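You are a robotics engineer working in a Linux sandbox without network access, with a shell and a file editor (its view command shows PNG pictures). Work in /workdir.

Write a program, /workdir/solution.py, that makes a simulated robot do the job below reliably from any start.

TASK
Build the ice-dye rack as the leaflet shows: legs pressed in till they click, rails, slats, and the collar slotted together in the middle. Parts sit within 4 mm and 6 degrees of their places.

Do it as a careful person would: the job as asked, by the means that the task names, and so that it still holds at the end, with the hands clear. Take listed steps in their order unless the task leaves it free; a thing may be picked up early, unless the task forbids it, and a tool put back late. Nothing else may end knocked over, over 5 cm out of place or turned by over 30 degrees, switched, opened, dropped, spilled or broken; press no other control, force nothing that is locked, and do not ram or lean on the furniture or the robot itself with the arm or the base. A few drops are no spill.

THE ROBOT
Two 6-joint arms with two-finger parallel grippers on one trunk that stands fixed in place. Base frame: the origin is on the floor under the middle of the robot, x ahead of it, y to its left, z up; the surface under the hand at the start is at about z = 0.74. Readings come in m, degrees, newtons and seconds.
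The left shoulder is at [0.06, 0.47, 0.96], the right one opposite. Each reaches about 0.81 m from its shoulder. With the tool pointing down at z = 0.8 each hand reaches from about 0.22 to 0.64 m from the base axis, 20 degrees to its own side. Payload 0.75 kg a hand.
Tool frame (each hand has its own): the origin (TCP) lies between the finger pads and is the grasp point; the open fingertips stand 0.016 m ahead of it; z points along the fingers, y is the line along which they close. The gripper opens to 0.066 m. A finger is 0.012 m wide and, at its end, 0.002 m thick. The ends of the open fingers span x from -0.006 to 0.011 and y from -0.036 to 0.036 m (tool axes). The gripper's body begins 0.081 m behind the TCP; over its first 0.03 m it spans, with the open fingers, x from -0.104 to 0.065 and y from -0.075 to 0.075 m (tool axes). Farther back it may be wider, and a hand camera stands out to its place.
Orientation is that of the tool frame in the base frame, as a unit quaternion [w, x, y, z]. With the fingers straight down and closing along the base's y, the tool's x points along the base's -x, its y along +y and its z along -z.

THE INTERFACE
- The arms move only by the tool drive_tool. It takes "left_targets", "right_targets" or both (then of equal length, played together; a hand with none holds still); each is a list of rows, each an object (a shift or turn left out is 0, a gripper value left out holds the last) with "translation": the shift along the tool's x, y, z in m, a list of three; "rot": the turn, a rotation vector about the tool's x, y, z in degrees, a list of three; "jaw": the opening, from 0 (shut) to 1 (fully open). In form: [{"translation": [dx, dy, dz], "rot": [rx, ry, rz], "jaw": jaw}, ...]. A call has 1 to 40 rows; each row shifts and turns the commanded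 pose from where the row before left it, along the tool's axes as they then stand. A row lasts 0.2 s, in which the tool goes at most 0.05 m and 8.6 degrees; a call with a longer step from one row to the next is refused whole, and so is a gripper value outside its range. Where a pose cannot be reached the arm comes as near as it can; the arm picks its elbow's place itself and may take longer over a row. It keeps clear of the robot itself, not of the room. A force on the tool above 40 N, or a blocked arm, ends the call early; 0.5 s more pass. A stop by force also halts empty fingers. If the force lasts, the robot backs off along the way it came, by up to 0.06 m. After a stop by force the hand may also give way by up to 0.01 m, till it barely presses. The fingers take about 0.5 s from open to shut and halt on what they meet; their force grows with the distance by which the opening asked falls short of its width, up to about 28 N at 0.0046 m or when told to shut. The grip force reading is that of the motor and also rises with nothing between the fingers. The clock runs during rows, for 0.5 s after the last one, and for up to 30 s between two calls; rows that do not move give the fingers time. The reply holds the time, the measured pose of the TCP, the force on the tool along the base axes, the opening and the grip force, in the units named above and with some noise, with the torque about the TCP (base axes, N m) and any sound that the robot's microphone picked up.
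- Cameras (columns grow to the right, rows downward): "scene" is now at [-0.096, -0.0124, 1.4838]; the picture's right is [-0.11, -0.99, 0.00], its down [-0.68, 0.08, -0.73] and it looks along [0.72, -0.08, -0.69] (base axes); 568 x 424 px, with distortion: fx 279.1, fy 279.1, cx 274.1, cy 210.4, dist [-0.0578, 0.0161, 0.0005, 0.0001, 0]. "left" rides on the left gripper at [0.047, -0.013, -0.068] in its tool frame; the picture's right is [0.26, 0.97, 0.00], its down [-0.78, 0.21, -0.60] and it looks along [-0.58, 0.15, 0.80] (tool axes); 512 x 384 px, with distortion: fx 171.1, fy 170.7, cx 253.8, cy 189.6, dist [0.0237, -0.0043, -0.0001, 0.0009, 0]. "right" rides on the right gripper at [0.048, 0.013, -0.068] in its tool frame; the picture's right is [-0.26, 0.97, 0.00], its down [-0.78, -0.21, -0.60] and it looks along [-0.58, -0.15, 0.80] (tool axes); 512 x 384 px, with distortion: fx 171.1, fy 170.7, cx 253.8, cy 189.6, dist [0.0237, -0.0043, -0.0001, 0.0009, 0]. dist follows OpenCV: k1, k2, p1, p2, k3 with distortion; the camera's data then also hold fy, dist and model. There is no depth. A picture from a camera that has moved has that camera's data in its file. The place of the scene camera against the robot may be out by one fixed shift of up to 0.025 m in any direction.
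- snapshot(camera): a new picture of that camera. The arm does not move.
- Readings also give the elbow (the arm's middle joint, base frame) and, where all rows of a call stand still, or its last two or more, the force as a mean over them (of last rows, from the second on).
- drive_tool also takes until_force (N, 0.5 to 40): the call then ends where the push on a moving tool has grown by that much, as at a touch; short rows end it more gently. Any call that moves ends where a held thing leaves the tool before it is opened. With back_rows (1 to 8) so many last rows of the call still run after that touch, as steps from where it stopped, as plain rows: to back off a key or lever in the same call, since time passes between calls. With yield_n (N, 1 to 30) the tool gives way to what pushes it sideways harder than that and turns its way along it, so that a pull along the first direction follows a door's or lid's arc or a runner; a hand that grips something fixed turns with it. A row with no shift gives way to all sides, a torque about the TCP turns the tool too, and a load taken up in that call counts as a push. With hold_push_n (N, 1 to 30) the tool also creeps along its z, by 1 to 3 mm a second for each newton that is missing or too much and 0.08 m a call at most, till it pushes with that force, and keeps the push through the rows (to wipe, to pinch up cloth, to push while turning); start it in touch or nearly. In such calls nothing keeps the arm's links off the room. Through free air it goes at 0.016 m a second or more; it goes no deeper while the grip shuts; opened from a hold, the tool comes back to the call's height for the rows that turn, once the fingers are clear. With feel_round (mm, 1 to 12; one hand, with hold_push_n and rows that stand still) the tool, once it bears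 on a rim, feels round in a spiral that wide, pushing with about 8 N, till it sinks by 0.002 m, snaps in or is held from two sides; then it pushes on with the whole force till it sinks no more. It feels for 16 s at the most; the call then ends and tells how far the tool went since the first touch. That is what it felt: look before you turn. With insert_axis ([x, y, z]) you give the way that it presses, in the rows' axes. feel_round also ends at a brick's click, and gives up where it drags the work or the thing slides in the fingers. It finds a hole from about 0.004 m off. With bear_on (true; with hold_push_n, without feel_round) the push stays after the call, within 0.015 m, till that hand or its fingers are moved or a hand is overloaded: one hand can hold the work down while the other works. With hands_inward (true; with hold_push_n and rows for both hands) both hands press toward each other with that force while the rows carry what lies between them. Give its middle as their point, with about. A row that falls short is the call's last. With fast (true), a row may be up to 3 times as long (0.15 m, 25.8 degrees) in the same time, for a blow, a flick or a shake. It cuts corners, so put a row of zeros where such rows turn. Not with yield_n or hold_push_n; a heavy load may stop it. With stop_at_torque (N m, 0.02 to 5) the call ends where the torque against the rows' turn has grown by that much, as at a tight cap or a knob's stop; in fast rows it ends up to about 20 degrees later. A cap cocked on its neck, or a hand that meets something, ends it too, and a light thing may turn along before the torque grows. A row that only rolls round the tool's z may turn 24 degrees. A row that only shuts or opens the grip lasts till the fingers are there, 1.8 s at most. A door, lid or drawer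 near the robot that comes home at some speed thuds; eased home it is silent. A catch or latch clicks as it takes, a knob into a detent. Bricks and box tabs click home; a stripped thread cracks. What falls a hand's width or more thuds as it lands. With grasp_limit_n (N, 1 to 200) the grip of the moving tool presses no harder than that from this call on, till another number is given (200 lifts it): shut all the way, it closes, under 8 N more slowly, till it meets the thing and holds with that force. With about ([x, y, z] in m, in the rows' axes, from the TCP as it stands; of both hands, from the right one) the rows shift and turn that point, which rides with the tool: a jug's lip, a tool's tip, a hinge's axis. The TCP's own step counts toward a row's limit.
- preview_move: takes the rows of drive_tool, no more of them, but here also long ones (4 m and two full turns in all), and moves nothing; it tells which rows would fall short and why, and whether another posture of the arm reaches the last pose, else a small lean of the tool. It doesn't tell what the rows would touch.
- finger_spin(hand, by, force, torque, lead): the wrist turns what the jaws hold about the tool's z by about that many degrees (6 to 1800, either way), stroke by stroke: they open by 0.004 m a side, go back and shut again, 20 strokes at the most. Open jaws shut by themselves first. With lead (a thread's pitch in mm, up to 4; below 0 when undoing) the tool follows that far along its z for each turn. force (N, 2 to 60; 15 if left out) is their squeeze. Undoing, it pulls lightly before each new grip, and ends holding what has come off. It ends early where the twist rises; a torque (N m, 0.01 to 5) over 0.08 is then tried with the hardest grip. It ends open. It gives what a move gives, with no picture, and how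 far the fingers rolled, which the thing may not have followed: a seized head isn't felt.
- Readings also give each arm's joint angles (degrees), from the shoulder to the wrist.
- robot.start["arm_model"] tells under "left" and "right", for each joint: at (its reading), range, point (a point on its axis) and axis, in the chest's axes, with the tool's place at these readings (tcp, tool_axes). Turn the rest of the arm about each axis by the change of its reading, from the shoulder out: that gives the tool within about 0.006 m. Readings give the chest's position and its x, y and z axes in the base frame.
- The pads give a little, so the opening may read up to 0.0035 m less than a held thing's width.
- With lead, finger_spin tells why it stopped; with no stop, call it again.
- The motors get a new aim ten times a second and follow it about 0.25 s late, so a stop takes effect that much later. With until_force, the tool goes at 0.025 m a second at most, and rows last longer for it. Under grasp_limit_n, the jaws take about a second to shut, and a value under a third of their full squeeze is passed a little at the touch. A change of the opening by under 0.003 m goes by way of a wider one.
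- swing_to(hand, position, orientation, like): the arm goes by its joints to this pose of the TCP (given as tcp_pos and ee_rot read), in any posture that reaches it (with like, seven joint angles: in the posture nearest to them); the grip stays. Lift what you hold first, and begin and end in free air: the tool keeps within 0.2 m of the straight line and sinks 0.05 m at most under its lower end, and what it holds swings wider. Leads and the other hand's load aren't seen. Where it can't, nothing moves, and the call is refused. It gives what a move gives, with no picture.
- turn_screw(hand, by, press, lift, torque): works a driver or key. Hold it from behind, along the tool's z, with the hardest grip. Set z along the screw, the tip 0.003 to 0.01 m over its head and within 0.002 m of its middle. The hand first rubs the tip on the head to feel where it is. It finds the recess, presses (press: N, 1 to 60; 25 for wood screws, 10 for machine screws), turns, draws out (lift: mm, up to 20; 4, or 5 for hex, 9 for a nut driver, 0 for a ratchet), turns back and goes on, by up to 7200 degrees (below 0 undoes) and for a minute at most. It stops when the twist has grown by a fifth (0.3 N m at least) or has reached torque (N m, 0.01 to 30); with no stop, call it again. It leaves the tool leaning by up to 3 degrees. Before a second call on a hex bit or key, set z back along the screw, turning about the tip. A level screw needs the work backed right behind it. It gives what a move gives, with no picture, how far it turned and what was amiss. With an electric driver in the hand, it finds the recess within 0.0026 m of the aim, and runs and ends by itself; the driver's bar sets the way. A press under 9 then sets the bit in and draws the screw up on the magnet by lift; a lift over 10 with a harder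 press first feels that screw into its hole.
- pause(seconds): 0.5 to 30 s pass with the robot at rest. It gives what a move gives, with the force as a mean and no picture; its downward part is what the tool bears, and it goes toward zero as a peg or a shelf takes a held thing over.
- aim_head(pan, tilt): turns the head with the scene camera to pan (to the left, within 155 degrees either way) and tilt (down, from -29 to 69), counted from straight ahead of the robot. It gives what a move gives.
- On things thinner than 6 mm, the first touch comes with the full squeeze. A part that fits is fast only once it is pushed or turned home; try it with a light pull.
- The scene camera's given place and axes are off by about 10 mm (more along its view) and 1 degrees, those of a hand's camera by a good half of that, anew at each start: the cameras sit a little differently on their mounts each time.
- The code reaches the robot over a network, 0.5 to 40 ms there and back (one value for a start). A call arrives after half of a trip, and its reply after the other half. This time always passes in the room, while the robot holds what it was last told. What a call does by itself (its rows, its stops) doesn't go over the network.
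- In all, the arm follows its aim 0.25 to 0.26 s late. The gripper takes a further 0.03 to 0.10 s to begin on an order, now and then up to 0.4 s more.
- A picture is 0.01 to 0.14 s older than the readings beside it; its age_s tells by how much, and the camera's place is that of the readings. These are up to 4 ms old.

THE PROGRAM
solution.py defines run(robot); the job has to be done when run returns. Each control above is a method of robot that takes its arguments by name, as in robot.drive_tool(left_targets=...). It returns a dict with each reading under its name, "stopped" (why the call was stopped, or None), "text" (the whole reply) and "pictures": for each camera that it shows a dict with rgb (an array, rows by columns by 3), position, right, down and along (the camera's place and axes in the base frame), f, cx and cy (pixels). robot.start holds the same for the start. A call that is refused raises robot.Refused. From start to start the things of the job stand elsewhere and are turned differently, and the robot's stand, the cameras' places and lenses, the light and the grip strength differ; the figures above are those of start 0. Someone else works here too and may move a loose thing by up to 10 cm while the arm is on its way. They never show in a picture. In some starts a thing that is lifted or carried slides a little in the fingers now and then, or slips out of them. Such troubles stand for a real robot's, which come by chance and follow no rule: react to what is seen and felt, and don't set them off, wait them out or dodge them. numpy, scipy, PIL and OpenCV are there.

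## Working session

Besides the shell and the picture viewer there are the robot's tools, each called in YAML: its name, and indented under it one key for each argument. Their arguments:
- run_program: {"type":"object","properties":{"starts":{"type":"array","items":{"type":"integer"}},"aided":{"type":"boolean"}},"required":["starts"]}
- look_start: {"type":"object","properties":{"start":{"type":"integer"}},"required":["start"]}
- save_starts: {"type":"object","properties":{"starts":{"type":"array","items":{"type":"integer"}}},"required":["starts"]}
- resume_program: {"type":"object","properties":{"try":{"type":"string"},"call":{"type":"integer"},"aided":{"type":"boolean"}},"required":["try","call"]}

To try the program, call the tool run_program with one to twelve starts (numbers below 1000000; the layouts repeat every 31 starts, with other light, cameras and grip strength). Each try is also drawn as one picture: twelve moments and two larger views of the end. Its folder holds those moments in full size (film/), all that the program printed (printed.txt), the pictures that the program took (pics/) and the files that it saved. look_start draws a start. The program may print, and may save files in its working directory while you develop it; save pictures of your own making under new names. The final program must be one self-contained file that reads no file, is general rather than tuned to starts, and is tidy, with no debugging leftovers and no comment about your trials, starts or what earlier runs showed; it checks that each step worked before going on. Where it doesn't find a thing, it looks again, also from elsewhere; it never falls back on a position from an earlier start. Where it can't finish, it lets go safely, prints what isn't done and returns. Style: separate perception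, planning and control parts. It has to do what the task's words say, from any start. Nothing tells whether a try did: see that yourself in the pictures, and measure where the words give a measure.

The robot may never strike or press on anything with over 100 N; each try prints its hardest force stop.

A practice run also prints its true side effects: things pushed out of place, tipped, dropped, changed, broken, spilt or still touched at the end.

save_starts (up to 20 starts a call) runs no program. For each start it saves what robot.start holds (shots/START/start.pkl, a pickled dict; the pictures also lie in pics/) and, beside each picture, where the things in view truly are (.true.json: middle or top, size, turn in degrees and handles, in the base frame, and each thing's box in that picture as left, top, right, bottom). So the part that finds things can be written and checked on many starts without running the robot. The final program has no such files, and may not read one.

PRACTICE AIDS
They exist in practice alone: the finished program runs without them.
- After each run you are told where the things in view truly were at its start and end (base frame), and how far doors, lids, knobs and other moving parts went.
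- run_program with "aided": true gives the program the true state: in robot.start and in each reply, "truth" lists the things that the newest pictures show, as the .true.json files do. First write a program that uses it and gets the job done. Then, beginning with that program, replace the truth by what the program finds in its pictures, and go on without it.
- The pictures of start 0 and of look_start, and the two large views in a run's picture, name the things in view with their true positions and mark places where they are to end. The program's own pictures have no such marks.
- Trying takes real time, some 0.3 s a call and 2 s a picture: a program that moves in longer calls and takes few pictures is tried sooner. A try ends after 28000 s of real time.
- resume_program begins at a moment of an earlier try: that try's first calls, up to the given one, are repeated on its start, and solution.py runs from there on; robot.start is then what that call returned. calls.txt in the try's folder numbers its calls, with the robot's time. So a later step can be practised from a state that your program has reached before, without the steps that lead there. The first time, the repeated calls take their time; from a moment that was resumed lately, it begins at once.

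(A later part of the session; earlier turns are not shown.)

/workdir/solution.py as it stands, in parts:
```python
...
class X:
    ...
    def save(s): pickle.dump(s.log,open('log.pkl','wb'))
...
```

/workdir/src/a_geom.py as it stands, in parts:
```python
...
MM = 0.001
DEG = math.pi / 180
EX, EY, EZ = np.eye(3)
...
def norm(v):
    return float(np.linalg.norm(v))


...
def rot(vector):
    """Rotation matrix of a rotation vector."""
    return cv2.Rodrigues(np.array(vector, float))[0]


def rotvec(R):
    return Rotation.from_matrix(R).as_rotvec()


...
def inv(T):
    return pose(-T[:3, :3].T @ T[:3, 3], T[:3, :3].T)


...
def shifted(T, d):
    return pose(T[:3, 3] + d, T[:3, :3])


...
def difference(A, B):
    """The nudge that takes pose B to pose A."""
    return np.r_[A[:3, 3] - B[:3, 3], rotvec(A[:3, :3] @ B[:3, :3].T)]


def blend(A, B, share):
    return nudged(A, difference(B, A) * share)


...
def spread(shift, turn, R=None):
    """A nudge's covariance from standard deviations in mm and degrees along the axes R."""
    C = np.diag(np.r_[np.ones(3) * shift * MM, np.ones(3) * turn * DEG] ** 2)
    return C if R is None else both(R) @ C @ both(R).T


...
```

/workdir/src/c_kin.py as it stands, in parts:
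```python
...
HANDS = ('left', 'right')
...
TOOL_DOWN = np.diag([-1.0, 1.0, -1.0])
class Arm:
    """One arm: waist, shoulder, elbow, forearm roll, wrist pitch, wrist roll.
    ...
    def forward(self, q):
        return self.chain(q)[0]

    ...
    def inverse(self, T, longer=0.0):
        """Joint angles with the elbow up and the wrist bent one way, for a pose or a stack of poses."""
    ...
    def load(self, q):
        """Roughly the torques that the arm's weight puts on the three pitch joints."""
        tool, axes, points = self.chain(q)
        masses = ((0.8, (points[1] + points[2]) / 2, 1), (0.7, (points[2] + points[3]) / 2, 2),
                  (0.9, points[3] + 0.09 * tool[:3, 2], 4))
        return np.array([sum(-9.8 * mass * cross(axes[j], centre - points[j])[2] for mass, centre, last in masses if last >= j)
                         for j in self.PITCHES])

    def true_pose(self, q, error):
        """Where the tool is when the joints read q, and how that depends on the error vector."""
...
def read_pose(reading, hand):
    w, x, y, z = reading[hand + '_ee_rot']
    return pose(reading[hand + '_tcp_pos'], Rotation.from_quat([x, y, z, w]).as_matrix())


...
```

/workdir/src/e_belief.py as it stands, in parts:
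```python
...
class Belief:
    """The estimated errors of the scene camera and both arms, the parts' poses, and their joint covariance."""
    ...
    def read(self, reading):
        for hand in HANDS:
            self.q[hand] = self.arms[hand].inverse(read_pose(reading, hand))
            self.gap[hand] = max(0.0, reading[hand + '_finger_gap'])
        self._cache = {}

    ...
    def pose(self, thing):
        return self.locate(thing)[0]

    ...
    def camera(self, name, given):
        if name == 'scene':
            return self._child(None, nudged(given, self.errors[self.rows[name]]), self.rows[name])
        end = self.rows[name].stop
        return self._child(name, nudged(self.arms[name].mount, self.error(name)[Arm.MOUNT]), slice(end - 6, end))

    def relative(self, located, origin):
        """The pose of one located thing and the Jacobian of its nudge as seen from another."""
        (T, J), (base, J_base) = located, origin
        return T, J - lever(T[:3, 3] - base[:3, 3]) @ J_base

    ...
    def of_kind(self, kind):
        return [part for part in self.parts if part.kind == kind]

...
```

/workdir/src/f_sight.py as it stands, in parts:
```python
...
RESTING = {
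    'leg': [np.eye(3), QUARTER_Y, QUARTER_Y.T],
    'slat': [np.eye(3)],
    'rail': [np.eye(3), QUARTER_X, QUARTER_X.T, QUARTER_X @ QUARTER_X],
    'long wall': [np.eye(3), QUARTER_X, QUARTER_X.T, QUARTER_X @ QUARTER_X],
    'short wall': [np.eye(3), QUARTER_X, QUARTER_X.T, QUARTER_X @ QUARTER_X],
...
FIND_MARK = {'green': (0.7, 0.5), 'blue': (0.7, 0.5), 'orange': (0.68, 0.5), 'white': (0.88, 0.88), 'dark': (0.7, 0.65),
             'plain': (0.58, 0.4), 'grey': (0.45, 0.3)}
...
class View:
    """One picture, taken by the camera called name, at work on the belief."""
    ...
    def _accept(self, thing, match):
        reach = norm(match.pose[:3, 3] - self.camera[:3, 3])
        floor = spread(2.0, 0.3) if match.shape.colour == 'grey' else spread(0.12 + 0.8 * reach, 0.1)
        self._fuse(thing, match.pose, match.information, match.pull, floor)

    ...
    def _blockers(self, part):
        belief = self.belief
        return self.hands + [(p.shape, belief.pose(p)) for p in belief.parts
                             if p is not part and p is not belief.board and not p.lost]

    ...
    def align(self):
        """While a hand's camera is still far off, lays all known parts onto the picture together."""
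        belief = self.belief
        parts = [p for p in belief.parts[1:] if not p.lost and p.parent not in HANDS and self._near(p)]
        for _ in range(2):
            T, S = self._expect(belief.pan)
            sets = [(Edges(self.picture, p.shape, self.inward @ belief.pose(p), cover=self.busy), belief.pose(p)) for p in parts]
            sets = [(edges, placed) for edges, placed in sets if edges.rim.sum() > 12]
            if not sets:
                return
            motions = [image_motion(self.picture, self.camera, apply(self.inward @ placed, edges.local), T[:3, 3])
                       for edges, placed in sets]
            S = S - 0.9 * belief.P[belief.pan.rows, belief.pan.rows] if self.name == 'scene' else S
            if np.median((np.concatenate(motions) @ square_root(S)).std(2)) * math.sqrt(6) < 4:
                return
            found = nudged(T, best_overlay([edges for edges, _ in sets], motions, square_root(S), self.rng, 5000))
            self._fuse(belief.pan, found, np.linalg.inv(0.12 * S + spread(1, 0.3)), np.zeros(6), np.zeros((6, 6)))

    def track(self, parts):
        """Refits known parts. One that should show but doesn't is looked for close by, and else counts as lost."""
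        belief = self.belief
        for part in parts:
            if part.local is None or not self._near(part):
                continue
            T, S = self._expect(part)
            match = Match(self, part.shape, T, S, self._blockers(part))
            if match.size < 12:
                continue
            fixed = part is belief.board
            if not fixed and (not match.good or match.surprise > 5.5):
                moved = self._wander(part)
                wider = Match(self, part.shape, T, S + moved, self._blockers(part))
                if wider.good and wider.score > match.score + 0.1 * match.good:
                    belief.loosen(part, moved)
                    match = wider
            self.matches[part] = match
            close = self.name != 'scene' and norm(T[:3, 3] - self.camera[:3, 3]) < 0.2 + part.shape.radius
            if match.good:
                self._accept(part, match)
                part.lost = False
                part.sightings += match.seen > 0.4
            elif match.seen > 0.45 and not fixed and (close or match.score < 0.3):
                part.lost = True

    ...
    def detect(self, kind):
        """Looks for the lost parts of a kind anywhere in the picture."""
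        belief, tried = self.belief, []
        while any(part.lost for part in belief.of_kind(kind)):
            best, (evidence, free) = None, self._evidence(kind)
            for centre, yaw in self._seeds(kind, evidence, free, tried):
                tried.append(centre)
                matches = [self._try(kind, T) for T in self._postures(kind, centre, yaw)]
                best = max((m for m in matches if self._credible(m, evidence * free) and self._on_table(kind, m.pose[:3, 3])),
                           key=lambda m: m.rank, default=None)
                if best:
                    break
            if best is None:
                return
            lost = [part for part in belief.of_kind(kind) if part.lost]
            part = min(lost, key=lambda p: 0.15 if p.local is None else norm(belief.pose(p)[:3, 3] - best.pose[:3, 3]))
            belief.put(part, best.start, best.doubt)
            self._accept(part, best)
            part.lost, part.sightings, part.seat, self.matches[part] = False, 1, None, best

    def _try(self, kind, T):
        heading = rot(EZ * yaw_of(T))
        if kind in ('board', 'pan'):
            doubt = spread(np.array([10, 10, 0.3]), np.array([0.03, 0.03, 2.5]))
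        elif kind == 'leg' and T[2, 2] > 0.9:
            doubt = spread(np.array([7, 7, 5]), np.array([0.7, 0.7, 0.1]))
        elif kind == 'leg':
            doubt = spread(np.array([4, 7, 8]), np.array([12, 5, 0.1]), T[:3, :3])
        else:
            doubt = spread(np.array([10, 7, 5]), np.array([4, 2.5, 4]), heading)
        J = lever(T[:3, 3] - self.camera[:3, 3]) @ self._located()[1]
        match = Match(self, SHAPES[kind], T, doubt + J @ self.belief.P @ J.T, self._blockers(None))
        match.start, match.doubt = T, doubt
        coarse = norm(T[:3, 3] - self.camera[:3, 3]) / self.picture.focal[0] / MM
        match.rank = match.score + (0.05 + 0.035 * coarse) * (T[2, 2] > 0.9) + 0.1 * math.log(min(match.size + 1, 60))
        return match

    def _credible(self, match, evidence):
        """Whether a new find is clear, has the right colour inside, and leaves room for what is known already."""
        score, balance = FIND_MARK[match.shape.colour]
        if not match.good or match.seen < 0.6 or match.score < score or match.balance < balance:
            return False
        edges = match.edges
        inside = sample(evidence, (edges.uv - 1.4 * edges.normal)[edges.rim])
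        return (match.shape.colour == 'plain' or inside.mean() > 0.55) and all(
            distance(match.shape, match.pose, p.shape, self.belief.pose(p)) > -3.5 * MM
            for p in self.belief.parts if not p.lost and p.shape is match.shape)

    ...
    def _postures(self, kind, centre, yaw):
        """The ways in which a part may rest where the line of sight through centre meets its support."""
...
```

```bash
cd /workdir && cat > tmp/t18.py <<'EOF'
exec(open('/workdir/tmp/off.py').read())
s=int(sys.argv[1]); ims=[]
log=pickle.load(open(f'runs/010_start{s}/log.pkl','rb')); b=Belief(log[0][1]); P0=np.sqrt(np.diag(b.P))[:66]
tp=[t for e in log[1:] if e[0]=='snap' for t in e[5] if t['name']=='drip pan'][0]
for e in log[1:]:
    if e[0]!='snap': continue
    b.read(e[4]); v=View(b,e[1],e[3])
    if e[1]!='scene':
        v.align(); print('  aligned',(b.pose(b.pan)[:3,3]-tp['centre'])*1000,np.sqrt(np.diag(b.P[b.pan.rows,b.pan.rows]))[:3]*1000)
        v.track([p for p in b.parts])
    for k in list(COUNTS)[e[1]!='scene':]: v.detect(k)
    print(e[1],(b.pose(b.pan)[:3,3]-tp['centre'])*1000,np.sqrt(np.diag(b.P[b.pan.rows,b.pan.rows]))[:3]*1000)
z=b.errors/P0; print(z[:6]); print(z[6:36]); print(z[36:])
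EOF
timeout 200 python3 tmp/t18.py 56;  timeout 200 python3 tmp/t18.py 33
```

```text
scene [48.54 -2.35  0.04] [2.48 2.19 0.3 ]
  aligned [46.7  -2.21  0.05] [2.41 2.15 0.3 ]
left [48.54 -2.28 -0.07] [2.34 2.11 0.3 ]
  aligned [47.35 -2.1  -0.05] [2.27 2.07 0.3 ]
right [46.05 -2.02  0.04] [2.03 1.92 0.29]
  aligned [46.06 -2.02  0.04] [2.03 1.92 0.29]
left [44.24 -1.87  0.08] [1.95 1.87 0.29]
  aligned [44.23 -1.87  0.08] [1.95 1.87 0.29]
right [43.38 -2.31  0.16] [1.87 1.81 0.29]
  aligned [43.37 -2.32  0.16] [1.87 1.81 0.29]
right [41.4  -3.48  0.13] [1.81 1.78 0.29]
  aligned [41.4  -3.48  0.13] [1.81 1.78 0.29]
left [37.99 -1.93  0.14] [1.75 1.74 0.29]
[ 0.67 -0.3  -0.26  0.89  0.62 -0.01]
[ 0.23 -0.87  0.29 -0.3  -1.11  1.6   1.01  0.17 -0.4   0.09 -0.3   0.92  6.84 -0.35  0.03  1.37  0.15  0.03  0.92  1.1  -0.11 -0.58  1.64 -1.91 -0.93 -0.4  -0.76 -0.65  1.39  1.28]
[-0.   -0.75 -0.13 -1.68 -0.59 -1.95  1.12  0.14  0.14 -0.13  0.92  1.58  5.23  1.34 -1.38 -0.4  -0.4  -0.    0.57 -0.47  0.49 -1.23  1.51  0.03  1.67  1.32 -0.22 -0.28 -0.54  1.27]
scene [ 2.12 36.83  0.05] [2.56 2.3  0.3 ]
  aligned [ 2.48 36.4   0.04] [2.47 2.23 0.3 ]
left [ 3.04 34.61 -0.08] [2.19 2.07 0.3 ]
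  aligned [ 2.38 34.03 -0.08] [2.13 2.02 0.3 ]
right [ 2.37 34.26 -0.09] [2.03 1.97 0.29]
  aligned [ 2.38 34.26 -0.09] [2.03 1.97 0.29]
left [ 3.16 32.41 -0.14] [1.96 1.88 0.29]
  aligned [ 3.16 32.4  -0.14] [1.96 1.88 0.29]
right [ 2.15 31.17 -0.16] [1.89 1.84 0.29]
  aligned [ 2.14 31.17 -0.16] [1.89 1.84 0.29]
right [ 1.2  29.38 -0.14] [1.85 1.78 0.29]
  aligned [ 1.2  29.37 -0.14] [1.85 1.78 0.29]
left [ 1.96 28.12 -0.13] [1.8  1.75 0.28]
[ 0.31 -0.05 -0.72  1.52  0.71  0.86]
[ 1.13  0.35 -0.15 -1.37 -0.87 -0.8  -0.85  0.   -0.35 -0.48 -0.97 -1.   -2.57  3.81  1.05  0.99  0.91  0.17 -0.48  0.24 -0.31 -1.66  0.44 -0.57 -0.71 -0.06 -1.2  -0.71 -0.17 -0.23]
[ 0.81  0.38  0.14 -0.94  0.53 -0.74 -0.1  -0.38 -0.09  0.82  0.93  0.56  3.34  3.7   0.02  1.17 -0.54  0.12  0.62  0.14  0.25 -1.21 -0.44 -0.84  1.72  0.36 -0.89 -0.98 -0.37  0.73]
```

```bash
cd /workdir && python3 - <<'EOF'
s=open('src/f_sight.py').read()
old=s[s.index("            lost = [part for part in belief.of_kind(kind) if part.lost]"):s.index("    def _try(self")]
new='''            lost = [part for part in belief.of_kind(kind) if part.lost]
            self._adopt(min(lost, key=lambda p: 0.15 if p.local is None else norm(belief.pose(p)[:3, 3] - best.pose[:3, 3])), best)

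    def _adopt(self, part, match):
        """Starts a part afresh from a find; only its resting height and level count as known beforehand."""
        upright_leg = part.kind == 'leg' and match.start[2, 2] > 0.9
        self.belief.put(part, match.start, match.doubt + spread(np.array([150, 150, 0]), EZ * 20 * (not upright_leg)))
        self._accept(part, match)
        part.lost, part.sightings, part.seat, self.matches[part] = False, 1, None, match

    def _other_posture(self, part, tracked):
        """A fit of the part resting on another side, if that is clearly better than the tracked fit."""
        T = self.belief.pose(part)
        long_axis = T[:3, 0] if part.kind != 'leg' else T[:3, 2] if abs(T[2, 2]) < 0.7 else T[:3, 3] - self.camera[:3, 3]
        postures = self._postures(part.kind, T[:3, 3], math.atan2(long_axis[1], long_axis[0]))
        matches = [self._try(part.kind, other, part) for other in postures if other[:3, 2] @ T[:3, 2] < 0.7]
        best = max((m for m in matches if m.good and m.seen > 0.6), key=lambda m: m.rank, default=None)
        if best and best.score > FIND_MARK[part.shape.colour][0] and best.rank > self._rank(tracked) + 0.04:
            return best

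    def _rank(self, match):
        """A fit's score, with favour for upright postures that grows as the picture gets coarser."""
        coarse = norm(match.pose[:3, 3] - self.camera[:3, 3]) / self.picture.focal[0] / MM
        return match.score + (0.02 + 0.04 * coarse) * (match.pose[2, 2] > 0.9) + 0.1 * math.log(min(match.size + 1, 60))

'''
s=s.replace(old,new)
s=s.replace("def _try(self, kind, T):","def _try(self, kind, T, part=None):").replace("self._blockers(None))","self._blockers(part))")
old=s[s.index("        match.start, match.doubt = T, doubt"):s.index("    def _credible(")]
s=s.replace(old,"        match.start, match.doubt, match.rank = T, doubt, self._rank(match)\n        return match\n\n")
s=s.replace('''            self.matches[part] = match
            close =''','''            self.matches[part] = match
            loose = part.parent is None and part.seat is None and len(RESTING[part.kind]) > 1
            if loose and self.name != 'scene' and match.seen > 0.6 and match.score < 0.82:
                other = self._other_posture(part, match)
                if other:
                    self._adopt(part, other)
                    continue
            close =''')
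s=s.replace("part.sightings += match.seen > 0.4","part.sightings += int(match.seen > 0.4)")
s=s.replace("            S = S - 0.9 * belief.P[belief.pan.rows, belief.pan.rows] if self.name == 'scene' else S\n","")
open('src/f_sight.py','w').write(s)
EOF
(timeout 500 python3 tmp/t13.py 31 32 33 36 39 42 > tmp/o1 & timeout 500 python3 tmp/t13.py 44 49 50 56 57 59 > tmp/o2; wait); cat tmp/o1 tmp/o2;  timeout 200 python3 tmp/t18.py 56 | tail -5
```

```text
31 left 1.8s bo0.89 pa0.91 ra0.88 sl0.98 sl0.98 sl0.98 le0.78 
      miss [] false [] post []
   sight [('bo', 1), ('sh', 1), ('le', 1), ('le', 1)] worst []
   off [-2.05  2.92  0.1 ] err [0.81 0.53 0.68] [1.6  1.18 2.29]
32 left 2.8s bo0.79 pa0.90 ra0.84 ra0.86 sl0.98 sl0.98 sl0.97 sl0.98 sl0.98 
      miss [] false [] post [('leg', 87)]
   sight [('bo', 1), ('sh', 1), ('le', 1), ('le', 1)] worst [('le', [29.0, -6.0, -24.0])]
   off [ 4.83 -0.93 -0.88] err [2.22 0.96 2.57] [29.06  6.17 23.94]
33 left 1.7s bo0.87 pa0.95 ra0.86 lo0.97 sl0.98 sl0.98 le0.66 
      miss ['sl'] false [] post []
   sight [('bo', 1), ('le', 1), ('le', 1)] worst [('le', [-11.0, -0.0, 7.0])]
   off [-0.59 -4.05  0.13] err [2.88 1.05 1.45] [11.42  2.47  6.74]
36 left 1.9s bo0.87 pa0.92 sl0.99 sl0.98 sl0.99 sl0.98 
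      miss ['le'] false [] post []
   sight [('bo', 1), ('lo', 1)] worst []
   off [-2.5  -1.84  0.23] err [2.29 0.49 0.83] [7.96 1.5  5.39]
39 left 1.9s bo0.67 pa0.92 sl0.99 sl0.99 sl0.99 sl0.95 sl0.98 
      miss [] false [] post []
   sight [('bo', 1), ('ra', 1), ('le', 1)] worst []
   off [-0.32 -0.12 -0.04] err [1.94 1.02 0.65] [4.48 2.92 4.32]
42 left 1.9s bo0.88 pa0.92 sl0.98 sl0.99 sl0.98 sl0.97 
      miss [] false [] post [('rail', 176)]
   sight [('bo', 1), ('ra', 1), ('sh', 1)] worst []
   off [ 4.06  0.77 -0.81] err [0.57 0.46 1.04] [1.56 1.15 6.82]
44 left 2.3s bo0.88 pa0.96 sl0.99 sl0.98 sl0.98 sl0.98 sl0.98 
      miss [] false [] post []
   sight [('bo', 1), ('le', 1), ('le', 1)] worst []
   off [ 1.   -0.44  0.04] err [1.44 0.6  1.04] [3.67 2.03 6.1 ]
49 left 1.7s bo0.79 pa0.84 ra0.86 ra0.87 sl0.96 sl0.96 sl0.97 sl0.97 sl0.97 le0.90 
      miss [] false [] post []
   sight [('bo', 1)] worst []
   off [-0.76 -3.79 -1.05] err [0.96 1.01 0.78] [1.8  2.2  3.49]
50 left 1.7s bo0.84 pa0.93 ra0.88 lo0.96 sl0.98 sl0.98 sl0.98 sl0.98 
      miss [] false [] post []
   sight [('bo', 1), ('sh', 1), ('le', 1), ('le', 1)] worst []
   off [ 1.36  0.26 -0.32] err [1.48 0.99 0.98] [5.32 4.1  7.25]
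56 left 2.6s bo0.85 pa0.92 sl0.99 sl0.99 sl0.98 sl0.98 sl0.99 
      miss [] false [] post []
   sight [('sh', 1)] worst []
   off [ 3.42 -1.47 -0.81] err [0.86 0.48 0.63] [1.54 1.03 2.23]
57 left 1.7s bo0.84 pa0.90 sl0.98 sl0.98 sl0.98 sl0.99 
      miss [] false [] post [('rail', 180)]
   sight [('bo', 1), ('ra', 1), ('ra', 1), ('lo', 1), ('sh', 1), ('le', 1)] worst []
   off [ 4.27 -2.13 -0.34] err [1.2  0.87 1.02] [2.95 2.35 5.05]
59 left 1.8s bo0.83 pa0.95 lo0.94 sl0.98 sl0.99 sl0.98 sl0.98 sl0.96 
      miss ['le'] false [] post [('leg', 89)]
   sight [('bo', 1), ('sh', 1), ('le', 1)] worst [('le', [28.0, 1.0, -24.0])]
   off [ 2.64  2.86 -0.42] err [3.03 0.67 1.96] [28.23  1.11 24.3 ]
  aligned [ 3.71 -2.38 -0.11] [3.84 5.03 0.29]
left [ 2.65 -1.75 -0.12] [3.5  4.28 0.29]
[-1.19 -0.51  0.17  0.81  1.27  0.36]
[ 0.19 -0.07  0.23 -0.73 -0.78  1.57 -0.13  0.04 -0.13  0.2  -0.12 -0.25  0.47  0.04  0.53  0.47  0.24  0.03  0.11  0.01 -0.07 -0.29  0.48 -0.28 -0.93 -0.4  -0.77 -0.61  1.37  1.29]
[ 0.39  0.01 -0.04 -1.37 -0.42 -1.83 -0.04 -0.1   0.13  0.04  0.14  0.04 -0.03  0.13 -0.34 -0.56 -0.21  0.06  0.03  0.17 -0.04  0.    0.15  0.18  1.68  1.32 -0.23 -0.27 -0.6   1.26]
```

```bash
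cd /workdir && python3 - <<'EOF'
s=open('src/f_sight.py').read()
s=s.replace(" for other in postures if other[:3, 2] @ T[:3, 2] < 0.7]"," for other in postures]")
s=s.replace('"""A fit of the part resting on another side, if that is clearly better than the tracked fit."""','"""A fresh fit of the part, resting on any side, if that is clearly better than the tracked fit."""')
open('src/f_sight.py','w').write(s)
EOF
cat tmp/e2.py; cat runs/009_start19/printed.txt | head -70; ls runs/008_start19 runs/009_start19
```

```text
def run(robot):
    x=X(robot); h='right'; K=x.K[h]; out=[]
    def rec(k,r=None):
        r=r or x.last
        out.append(np.r_[k,r['t'],np.array(r[h+'_tcp_pos'])*1000,np.array(r[h+'_joint angles'])[[0,1,3,4,5,6]],x.cmd[h][:3,3]*1000,K.inverse(x.cmd[h])/DEG])
    x.go(h,pose((0.45,-0.12,0.95),tool(20,10)))
    x.go(h,pose((0.45,-0.12,0.9),tool(20,10)),wait=0); rec(0)
    for i in range(8): x.last=robot.pause(seconds=0.5); rec(1)
    for i in range(3):
        p=robot.snapshot(camera=h)['pictures'][h]; out.append(np.r_[9,0,np.array(p['position'])*1000,np.zeros(15)]); time.sleep(0.5)
    for i in range(10): x.send(h,[{}]); rec(2)
    for i in range(6): x.send(h,[{}]*8); rec(3)
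    for i in range(4): x.last=robot.pause(seconds=3); rec(4)
    for i in range(8): x.send('left',[{}]); rec(5)
    for i in range(24): x.go(h,shifted(x.cmd[h],(0,0,-0.001)),wait=0); rec(6)
    for i in range(12): x.go(h,shifted(x.cmd[h],(0,0,-0.002)),wait=0,until_force=20); rec(7)
    np.save('out.npy',np.array(out)); x.save()
runs/008_start19:
calls.txt
film
film.png
log.pkl
out.npy
pics
printed.txt
solution.py

runs/009_start19:
calls.txt
film
film.png
log.pkl
out.npy
pics
printed.txt
solution.py
```

```bash
cd /workdir && cat > tmp/e4.py <<'EOF'
import pickle
np.set_printoptions(precision=2,suppress=True,linewidth=200)
def tool(yaw=0,pitch=0): return rot(EZ*yaw*DEG)@rot(-EY*pitch*DEG)@TOOL_DOWN
CENTRE=np.array([0,-0.8,-0.1,0,0,0])*DEG; HALF=np.array([.2,1.2,.5,.45,.4,.45])*DEG
def run(robot):
    K={h:Arm(robot.start,h) for h in HANDS}; last=robot.start; aim={h:read_pose(last,h) for h in HANDS}
    S={h:np.zeros(6) for h in HANDS}; trim={h:np.zeros(6) for h in HANDS}; goal={h:K[h].inverse(aim[h]) for h in HANDS}; out=[]
    rng=np.random.default_rng(int(abs(last['left_tcp_pos'][0])*1e4))
    def step(P,share,gain,tag,rest=0,n=1):
        nonlocal last
        rows={}
        N={}
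        for h in HANDS:
            q=K[h].inverse(read_pose(last,h)); g=K[h].inverse(P[h])
            trim[h]=trim[h]+gain*(goal[h]-q) if gain else np.zeros(6)
            S[h]=np.clip(S[h]+(g-q)/(0.4*DEG),-1,1); goal[h]=g
            N[h]=K[h].forward(g+CENTRE+share*HALF*S[h]+trim[h])
            d=difference(N[h],aim[h]); n=int(max(n,np.ceil(norm(d[:3])/0.04),np.ceil(norm(d[3:])/DEG/8)))
        for h in HANDS:
            r=[];A=aim[h]
            for i in range(n):
                B=blend(aim[h],N[h],(i+1)/n); D=inv(A)@B; A=B
                r.append({'translation':D[:3,3].tolist(),'rot':(rotvec(D[:3,:3])/DEG).tolist()})
            rows[h+'_targets']=r+[{}]*rest; aim[h]=N[h]
        last=robot.drive_tool(**rows)
        for h in HANDS:
            T=read_pose(last,h); q=K[h].inverse(T); J=K[h].true_pose(q,np.zeros(30))[1][:,:6]
            out.append(np.r_[tag,h=='left',difference(T,P[h]),q,goal[h],K[h].inverse(aim[h]),J.T@np.r_[last[h+'_ft_force'],last[h+'_ft_torque']]])
    for trial,(share,gain) in enumerate([(0,0.7),(0.5,0.5),(0.8,0.4),(0,1.0),(0.5,0.8),(0.3,0.6)]*2):
        P={h:pose((rng.uniform(.4,.52),s*rng.uniform(.13,.25),0.90),tool(-s*rng.uniform(0,70),rng.uniform(5,40))) for h,s in zip(HANDS,(1,-1))}
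        at=lambda dz:{h:shifted(P[h],(0,0,dz)) for h in HANDS}
        step(at(0.05),1,0,(trial,share,gain,0)); step(at(0.012),share or 0.0,0,(trial,share,gain,1),n=2)
        for i in range(6): step(at(0.012),share,gain,(trial,share,gain,2+i))
        for i in range(8): step(at(0.010-0.002*i),share,gain,(trial,share,gain,8+i))
    np.save('out.npy',np.array(out))
EOF
cat src/a_geom.py src/c_kin.py tmp/e4.py > solution.py
```

```text
(no output)
```

run_program:
  starts: [3,4]
  aided: true

```text
start 3: the program ran to its end; ended at 153 s after 192 calls; force stops 0; side effects: none; picture: runs/011_start3/film.png
truly, at the start (base frame, m): drip pan middle [0.477, -0.035, 0.761], turned -90.0 degrees; notched rail middle [0.31, 0.287, 0.76], turned 86.0 degrees; notched rail middle [0.372, 0.24, 0.76], turned -90.0 degrees; rack slat middle [0.507, 0.335, 0.761], turned -90.0 degrees; rack slat middle [0.507, 0.29, 0.761], turned -90.0 degrees; rack slat middle [0.507, 0.245, 0.761], turned -90.0 degrees; rack slat middle [0.507, 0.2, 0.761], turned -90.0 degrees; rack slat middle [0.507, 0.155, 0.761], turned -90.0 degrees; long collar wall middle [0.332, -0.011, 0.769], turned 90.0 degrees; short collar wall middle [0.586, -0.349, 0.769], turned -155.0 degrees; long collar wall middle [0.363, -0.353, 0.769], turned -64.0 degrees; short collar wall middle [0.474, -0.406, 0.769], turned -70.0 degrees; rack leg middle [0.546, -0.429, 0.781], turned 169.0 degrees; rack leg middle [0.292, 0.005, 0.781], turned 145.0 degrees; rack leg middle [0.341, -0.221, 0.781], turned 4.0 degrees; rack leg middle [0.716, -0.285, 0.772], turned -81.0 degrees
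truly, at the end (base frame, m): drip pan middle [0.477, -0.035, 0.761], turned -90.0 degrees; notched rail middle [0.31, 0.287, 0.76], turned 86.0 degrees; notched rail middle [0.372, 0.24, 0.76], turned -90.0 degrees; rack slat middle [0.507, 0.335, 0.761], turned -90.0 degrees; rack slat middle [0.507, 0.29, 0.761], turned -90.0 degrees; rack slat middle [0.507, 0.245, 0.761], turned -90.0 degrees; rack slat middle [0.507, 0.2, 0.761], turned -90.0 degrees; rack slat middle [0.507, 0.155, 0.761], turned -90.0 degrees; long collar wall middle [0.332, -0.011, 0.769], turned 90.0 degrees; short collar wall middle [0.586, -0.349, 0.769], turned -155.0 degrees; long collar wall middle [0.363, -0.353, 0.769], turned -64.0 degrees; short collar wall middle [0.474, -0.406, 0.769], turned -70.0 degrees; rack leg middle [0.546, -0.429, 0.781], turned 169.0 degrees; rack leg middle [0.292, 0.005, 0.781], turned 145.0 degrees; rack leg middle [0.341, -0.221, 0.781], turned 4.0 degrees; rack leg middle [0.716, -0.285, 0.772], turned -81.0 degrees

start 4: the program ran to its end; ended at 157 s after 192 calls; force stops 0; side effects: none; picture: runs/011_start4/film.png
truly, at the start (base frame, m): drip pan middle [0.551, -0.012, 0.761], turned -87.0 degrees; notched rail middle [0.367, 0.29, 0.76], turned -90.0 degrees; notched rail middle [0.422, 0.29, 0.76], turned -90.0 degrees; rack slat middle [0.557, 0.385, 0.761], turned -90.0 degrees; rack slat middle [0.557, 0.34, 0.761], turned -90.0 degrees; rack slat middle [0.557, 0.295, 0.761], turned -90.0 degrees; rack slat middle [0.557, 0.25, 0.761], turned -90.0 degrees; rack slat middle [0.557, 0.205, 0.761], turned -90.0 degrees; long collar wall middle [0.328, -0.308, 0.769], turned -78.0 degrees; short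 collar wall middle [0.56, -0.348, 0.769], turned 162.0 degrees; long collar wall middle [0.442, -0.26, 0.769], turned -90.0 degrees; short collar wall middle [0.412, -0.359, 0.769], turned 90.0 degrees; rack leg middle [0.38, -0.362, 0.781], turned 159.0 degrees; rack leg middle [0.405, -0.086, 0.781], turned 179.0 degrees; rack leg middle [0.562, -0.404, 0.772], turned -37.0 degrees; rack leg middle [0.49, -0.297, 0.781], turned 61.0 degrees
truly, at the end (base frame, m): drip pan middle [0.551, -0.012, 0.761], turned -87.0 degrees; notched rail middle [0.367, 0.29, 0.76], turned -90.0 degrees; notched rail middle [0.422, 0.29, 0.76], turned -90.0 degrees; rack slat middle [0.557, 0.385, 0.761], turned -90.0 degrees; rack slat middle [0.557, 0.34, 0.761], turned -90.0 degrees; rack slat middle [0.557, 0.295, 0.761], turned -90.0 degrees; rack slat middle [0.557, 0.25, 0.761], turned -90.0 degrees; rack slat middle [0.557, 0.205, 0.761], turned -90.0 degrees; long collar wall middle [0.328, -0.308, 0.769], turned -78.0 degrees; short collar wall middle [0.56, -0.348, 0.769], turned 162.0 degrees; long collar wall middle [0.442, -0.26, 0.769], turned -90.0 degrees; short collar wall middle [0.412, -0.359, 0.769], turned 90.0 degrees; rack leg middle [0.38, -0.362, 0.781], turned 159.0 degrees; rack leg middle [0.405, -0.086, 0.781], turned 179.0 degrees; rack leg middle [0.49, -0.297, 0.781], turned 61.0 degrees; rack board middle [0.5, 0.015, 0.748], turned -90.0 degrees
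```

```bash
cd /workdir && cat > tmp/t19.py <<'EOF'
exec(open('/workdir/tmp/off.py').read())
A=np.vstack([np.load(f) for f in sorted(glob.glob(f'runs/{sys.argv[1]}_start*/out.npy'))])
for sh,g in sorted(set(map(tuple,A[:,1:3]))):
    a=A[(A[:,1]==sh)&(A[:,2]==g)]
    print('share',sh,'gain',g)
    for nm,f in(('xy',lambda r:np.hypot(r[:,5],r[:,6])*1000),('z',lambda r:r[:,7]*1000),('ang',lambda r:np.linalg.norm(r[:,8:11],axis=1)/DEG)):
        print('   ',nm.ljust(4),np.array([np.sqrt(np.mean(f(a[a[:,3]==k])**2)) for k in range(16)]))
q,goal,cmd,tau=A[:,11:17],A[:,17:23],A[:,23:29],A[:,29:35]
for j in range(6):
    d=(cmd-q)[:,j]/DEG; k=np.polyfit(d,tau[:,j],1); print(j,'lag pct',np.percentile(d,[2,16,50,84,98]),'tau/deg',k,'res',np.std(tau[:,j]-np.polyval(k,d)),'tau sd',tau[:,j].std())
a=A[(A[:,0]==1)&(A[:,4]==0)][:16]; print(np.c_[a[:,5:8]*1000,(a[:,11:17]-a[:,17:23])/DEG,(a[:,23:29]-a[:,17:23])/DEG])
EOF
python3 tmp/t19.py 011
```

```text
share 0.0 gain 0.7
    xy   [1.83 2.51 1.25 1.14 1.3  1.28 1.04 1.   0.88 1.8  2.02 1.17 1.08 0.65 0.89 1.15]
    z    [ 5.86 16.26  4.12  1.56  1.69  1.5   1.14  1.29  1.14  2.6   2.88  0.99  1.84  0.6   1.4   1.18]
    ang  [0.79 1.7  0.69 0.37 0.39 0.35 0.25 0.22 0.27 0.52 0.53 0.39 0.4  0.25 0.29 0.28]
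share 0.0 gain 1.0
    xy   [1.78 2.45 0.89 1.2  1.57 1.09 1.2  1.06 1.45 1.17 1.18 1.07 0.98 1.04 0.72 1.  ]
    z    [ 3.97 15.51  1.47  2.41  3.2   2.97  2.66  2.51  1.41  1.54  2.15  2.17  3.11  3.37  2.31  2.73]
    ang  [0.74 1.65 0.44 0.38 0.61 0.54 0.44 0.34 0.35 0.35 0.35 0.48 0.49 0.58 0.39 0.33]
share 0.3 gain 0.6
    xy   [1.46 2.38 1.07 0.86 0.98 1.02 1.7  1.69 1.19 1.63 1.41 0.66 1.07 0.57 0.91 1.06]
    z    [ 4.06 11.9   3.98  1.72  0.83  1.35  1.47  1.46  1.21  2.54  1.56  0.83  0.71  0.76  0.56  0.61]
    ang  [0.68 1.37 0.59 0.38 0.3  0.27 0.4  0.43 0.41 0.43 0.33 0.29 0.32 0.28 0.33 0.31]
share 0.5 gain 0.5
    xy   [1.37 1.78 1.19 0.92 0.88 0.97 1.11 1.54 1.34 1.28 0.72 0.61 0.69 0.82 0.67 0.56]
    z    [3.59 9.56 3.61 1.48 0.77 0.76 0.96 0.74 1.7  1.92 1.03 0.97 1.05 0.8  0.72 0.59]
    ang  [0.57 1.01 0.62 0.32 0.31 0.28 0.35 0.45 0.33 0.36 0.25 0.26 0.28 0.3  0.25 0.24]
share 0.5 gain 0.8
    xy   [1.52 2.24 1.13 1.09 1.72 1.72 1.13 1.44 1.59 1.81 0.96 0.8  0.82 0.91 1.05 1.12]
    z    [ 5.63 10.42  1.16  1.5   1.73  1.46  1.36  1.58  1.81  2.53  1.97  1.85  0.92  0.92  1.21  0.32]
    ang  [0.93 1.17 0.47 0.33 0.51 0.37 0.36 0.47 0.38 0.58 0.43 0.32 0.36 0.28 0.4  0.34]
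share 0.8 gain 0.4
    xy   [1.22 0.88 1.22 1.23 1.18 1.31 1.37 1.28 1.04 1.05 1.12 0.94 0.99 1.07 0.71 0.86]
    z    [4.37 5.73 1.97 1.44 0.89 0.88 0.84 1.04 1.31 1.16 1.17 1.   1.2  0.6  0.61 0.52]
    ang  [0.81 0.87 0.48 0.36 0.31 0.36 0.36 0.31 0.37 0.37 0.34 0.26 0.32 0.3  0.27 0.27]
0 lag pct [-0.34 -0.18 -0.    0.13  0.26] tau/deg [-0.38 -0.01] res 0.28494079141558826 tau sd 0.2908805474063437
1 lag pct [-1.42  0.11  0.62  0.84  1.09] tau/deg [-0.45 -0.31] res 0.6286382647263978 tau sd 0.6814616238294551
2 lag pct [-0.83 -0.22  0.18  0.54  0.88] tau/deg [-1.98  0.07] res 0.7746934340840909 tau sd 1.1223270188963994
3 lag pct [-0.75 -0.34  0.28  0.79  1.46] tau/deg [-0.01  0.  ] res 0.09839710455772335 tau sd 0.09856440594384316
4 lag pct [-0.93 -0.56 -0.25  0.1   0.6 ] tau/deg [0.34 0.12] res 0.5575174900492487 tau sd 0.5703860006149336
5 lag pct [-1.08 -0.58 -0.09  0.35  0.8 ] tau/deg [ 0.01 -0.  ] res 0.027261493959538054 tau sd 0.027485659065806488
[[-1.06  0.29  6.   -0.05 -0.96  0.14  0.56  0.05 -0.41 -0.2  -2.    0.4   0.45  0.4  -0.45]
 [ 0.84  0.49  8.2  -0.15 -1.13 -0.01  0.6   0.02 -0.51 -0.09 -0.2   0.15  0.22 -0.2  -0.23]
 [ 0.84 -0.31  3.5  -0.05 -0.54  0.13 -0.12 -0.3   0.01  0.03  0.36  0.15 -0.41 -0.21  0.31]
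 [-1.26 -0.81 -0.1   0.01 -0.15  0.12 -0.13  0.27  0.07  0.06  0.63  0.   -0.28  0.09  0.3 ]
 [-1.36 -0.51 -0.4  -0.   -0.08  0.08  0.09  0.33  0.01  0.05  0.71 -0.14 -0.14 -0.18  0.23]
 [-1.26 -0.11 -0.5   0.12 -0.04  0.08 -0.21  0.2   0.23  0.05  0.75 -0.22 -0.24 -0.36  0.22]
 [-0.66  0.89  0.1   0.05 -0.04  0.07  0.44 -0.08 -0.27 -0.04  0.77 -0.31 -0.01 -0.46 -0.03]
 [ 0.74 -0.31  0.2  -0.08  0.02 -0.03 -0.02 -0.09 -0.31 -0.07  0.79 -0.39 -0.48 -0.39  0.26]
 [ 1.14 -0.41  1.9  -0.09 -0.09 -0.34 -0.26  0.43  0.31 -0.01  0.78 -0.25 -0.41 -0.38  0.54]
 [ 1.84  0.69  1.8  -0.05 -0.06 -0.16  0.07 -0.28  0.12  0.05  0.82  0.1  -0.08 -0.6   0.15]
 [ 0.44  0.69  0.6  -0.01 -0.04  0.01  0.3  -0.24 -0.38  0.09  0.85  0.18 -0.11 -0.45 -0.03]
 [ 0.24  0.79  0.3  -0.02  0.06 -0.12  0.4   0.04 -0.56  0.1   0.87  0.17 -0.38 -0.34  0.31]
 [ 0.54 -0.41 -0.1   0.05  0.02  0.01 -0.57 -0.13  0.65  0.11  0.84  0.23 -0.75 -0.36  0.85]
 [-0.66  0.49  0.3   0.08 -0.09  0.07  0.12 -0.01  0.15  0.07  0.83  0.23 -0.09 -0.29  0.1 ]
 [-0.26  0.59 -0.3   0.02  0.09 -0.08  0.27  0.12 -0.65  0.01  0.88  0.19 -0.16 -0.28  0.01]
 [ 0.14  0.69  0.6   0.06 -0.07  0.03  0.11 -0.19 -0.39 -0.    0.83  0.23 -0.39 -0.34  0.64]]
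```

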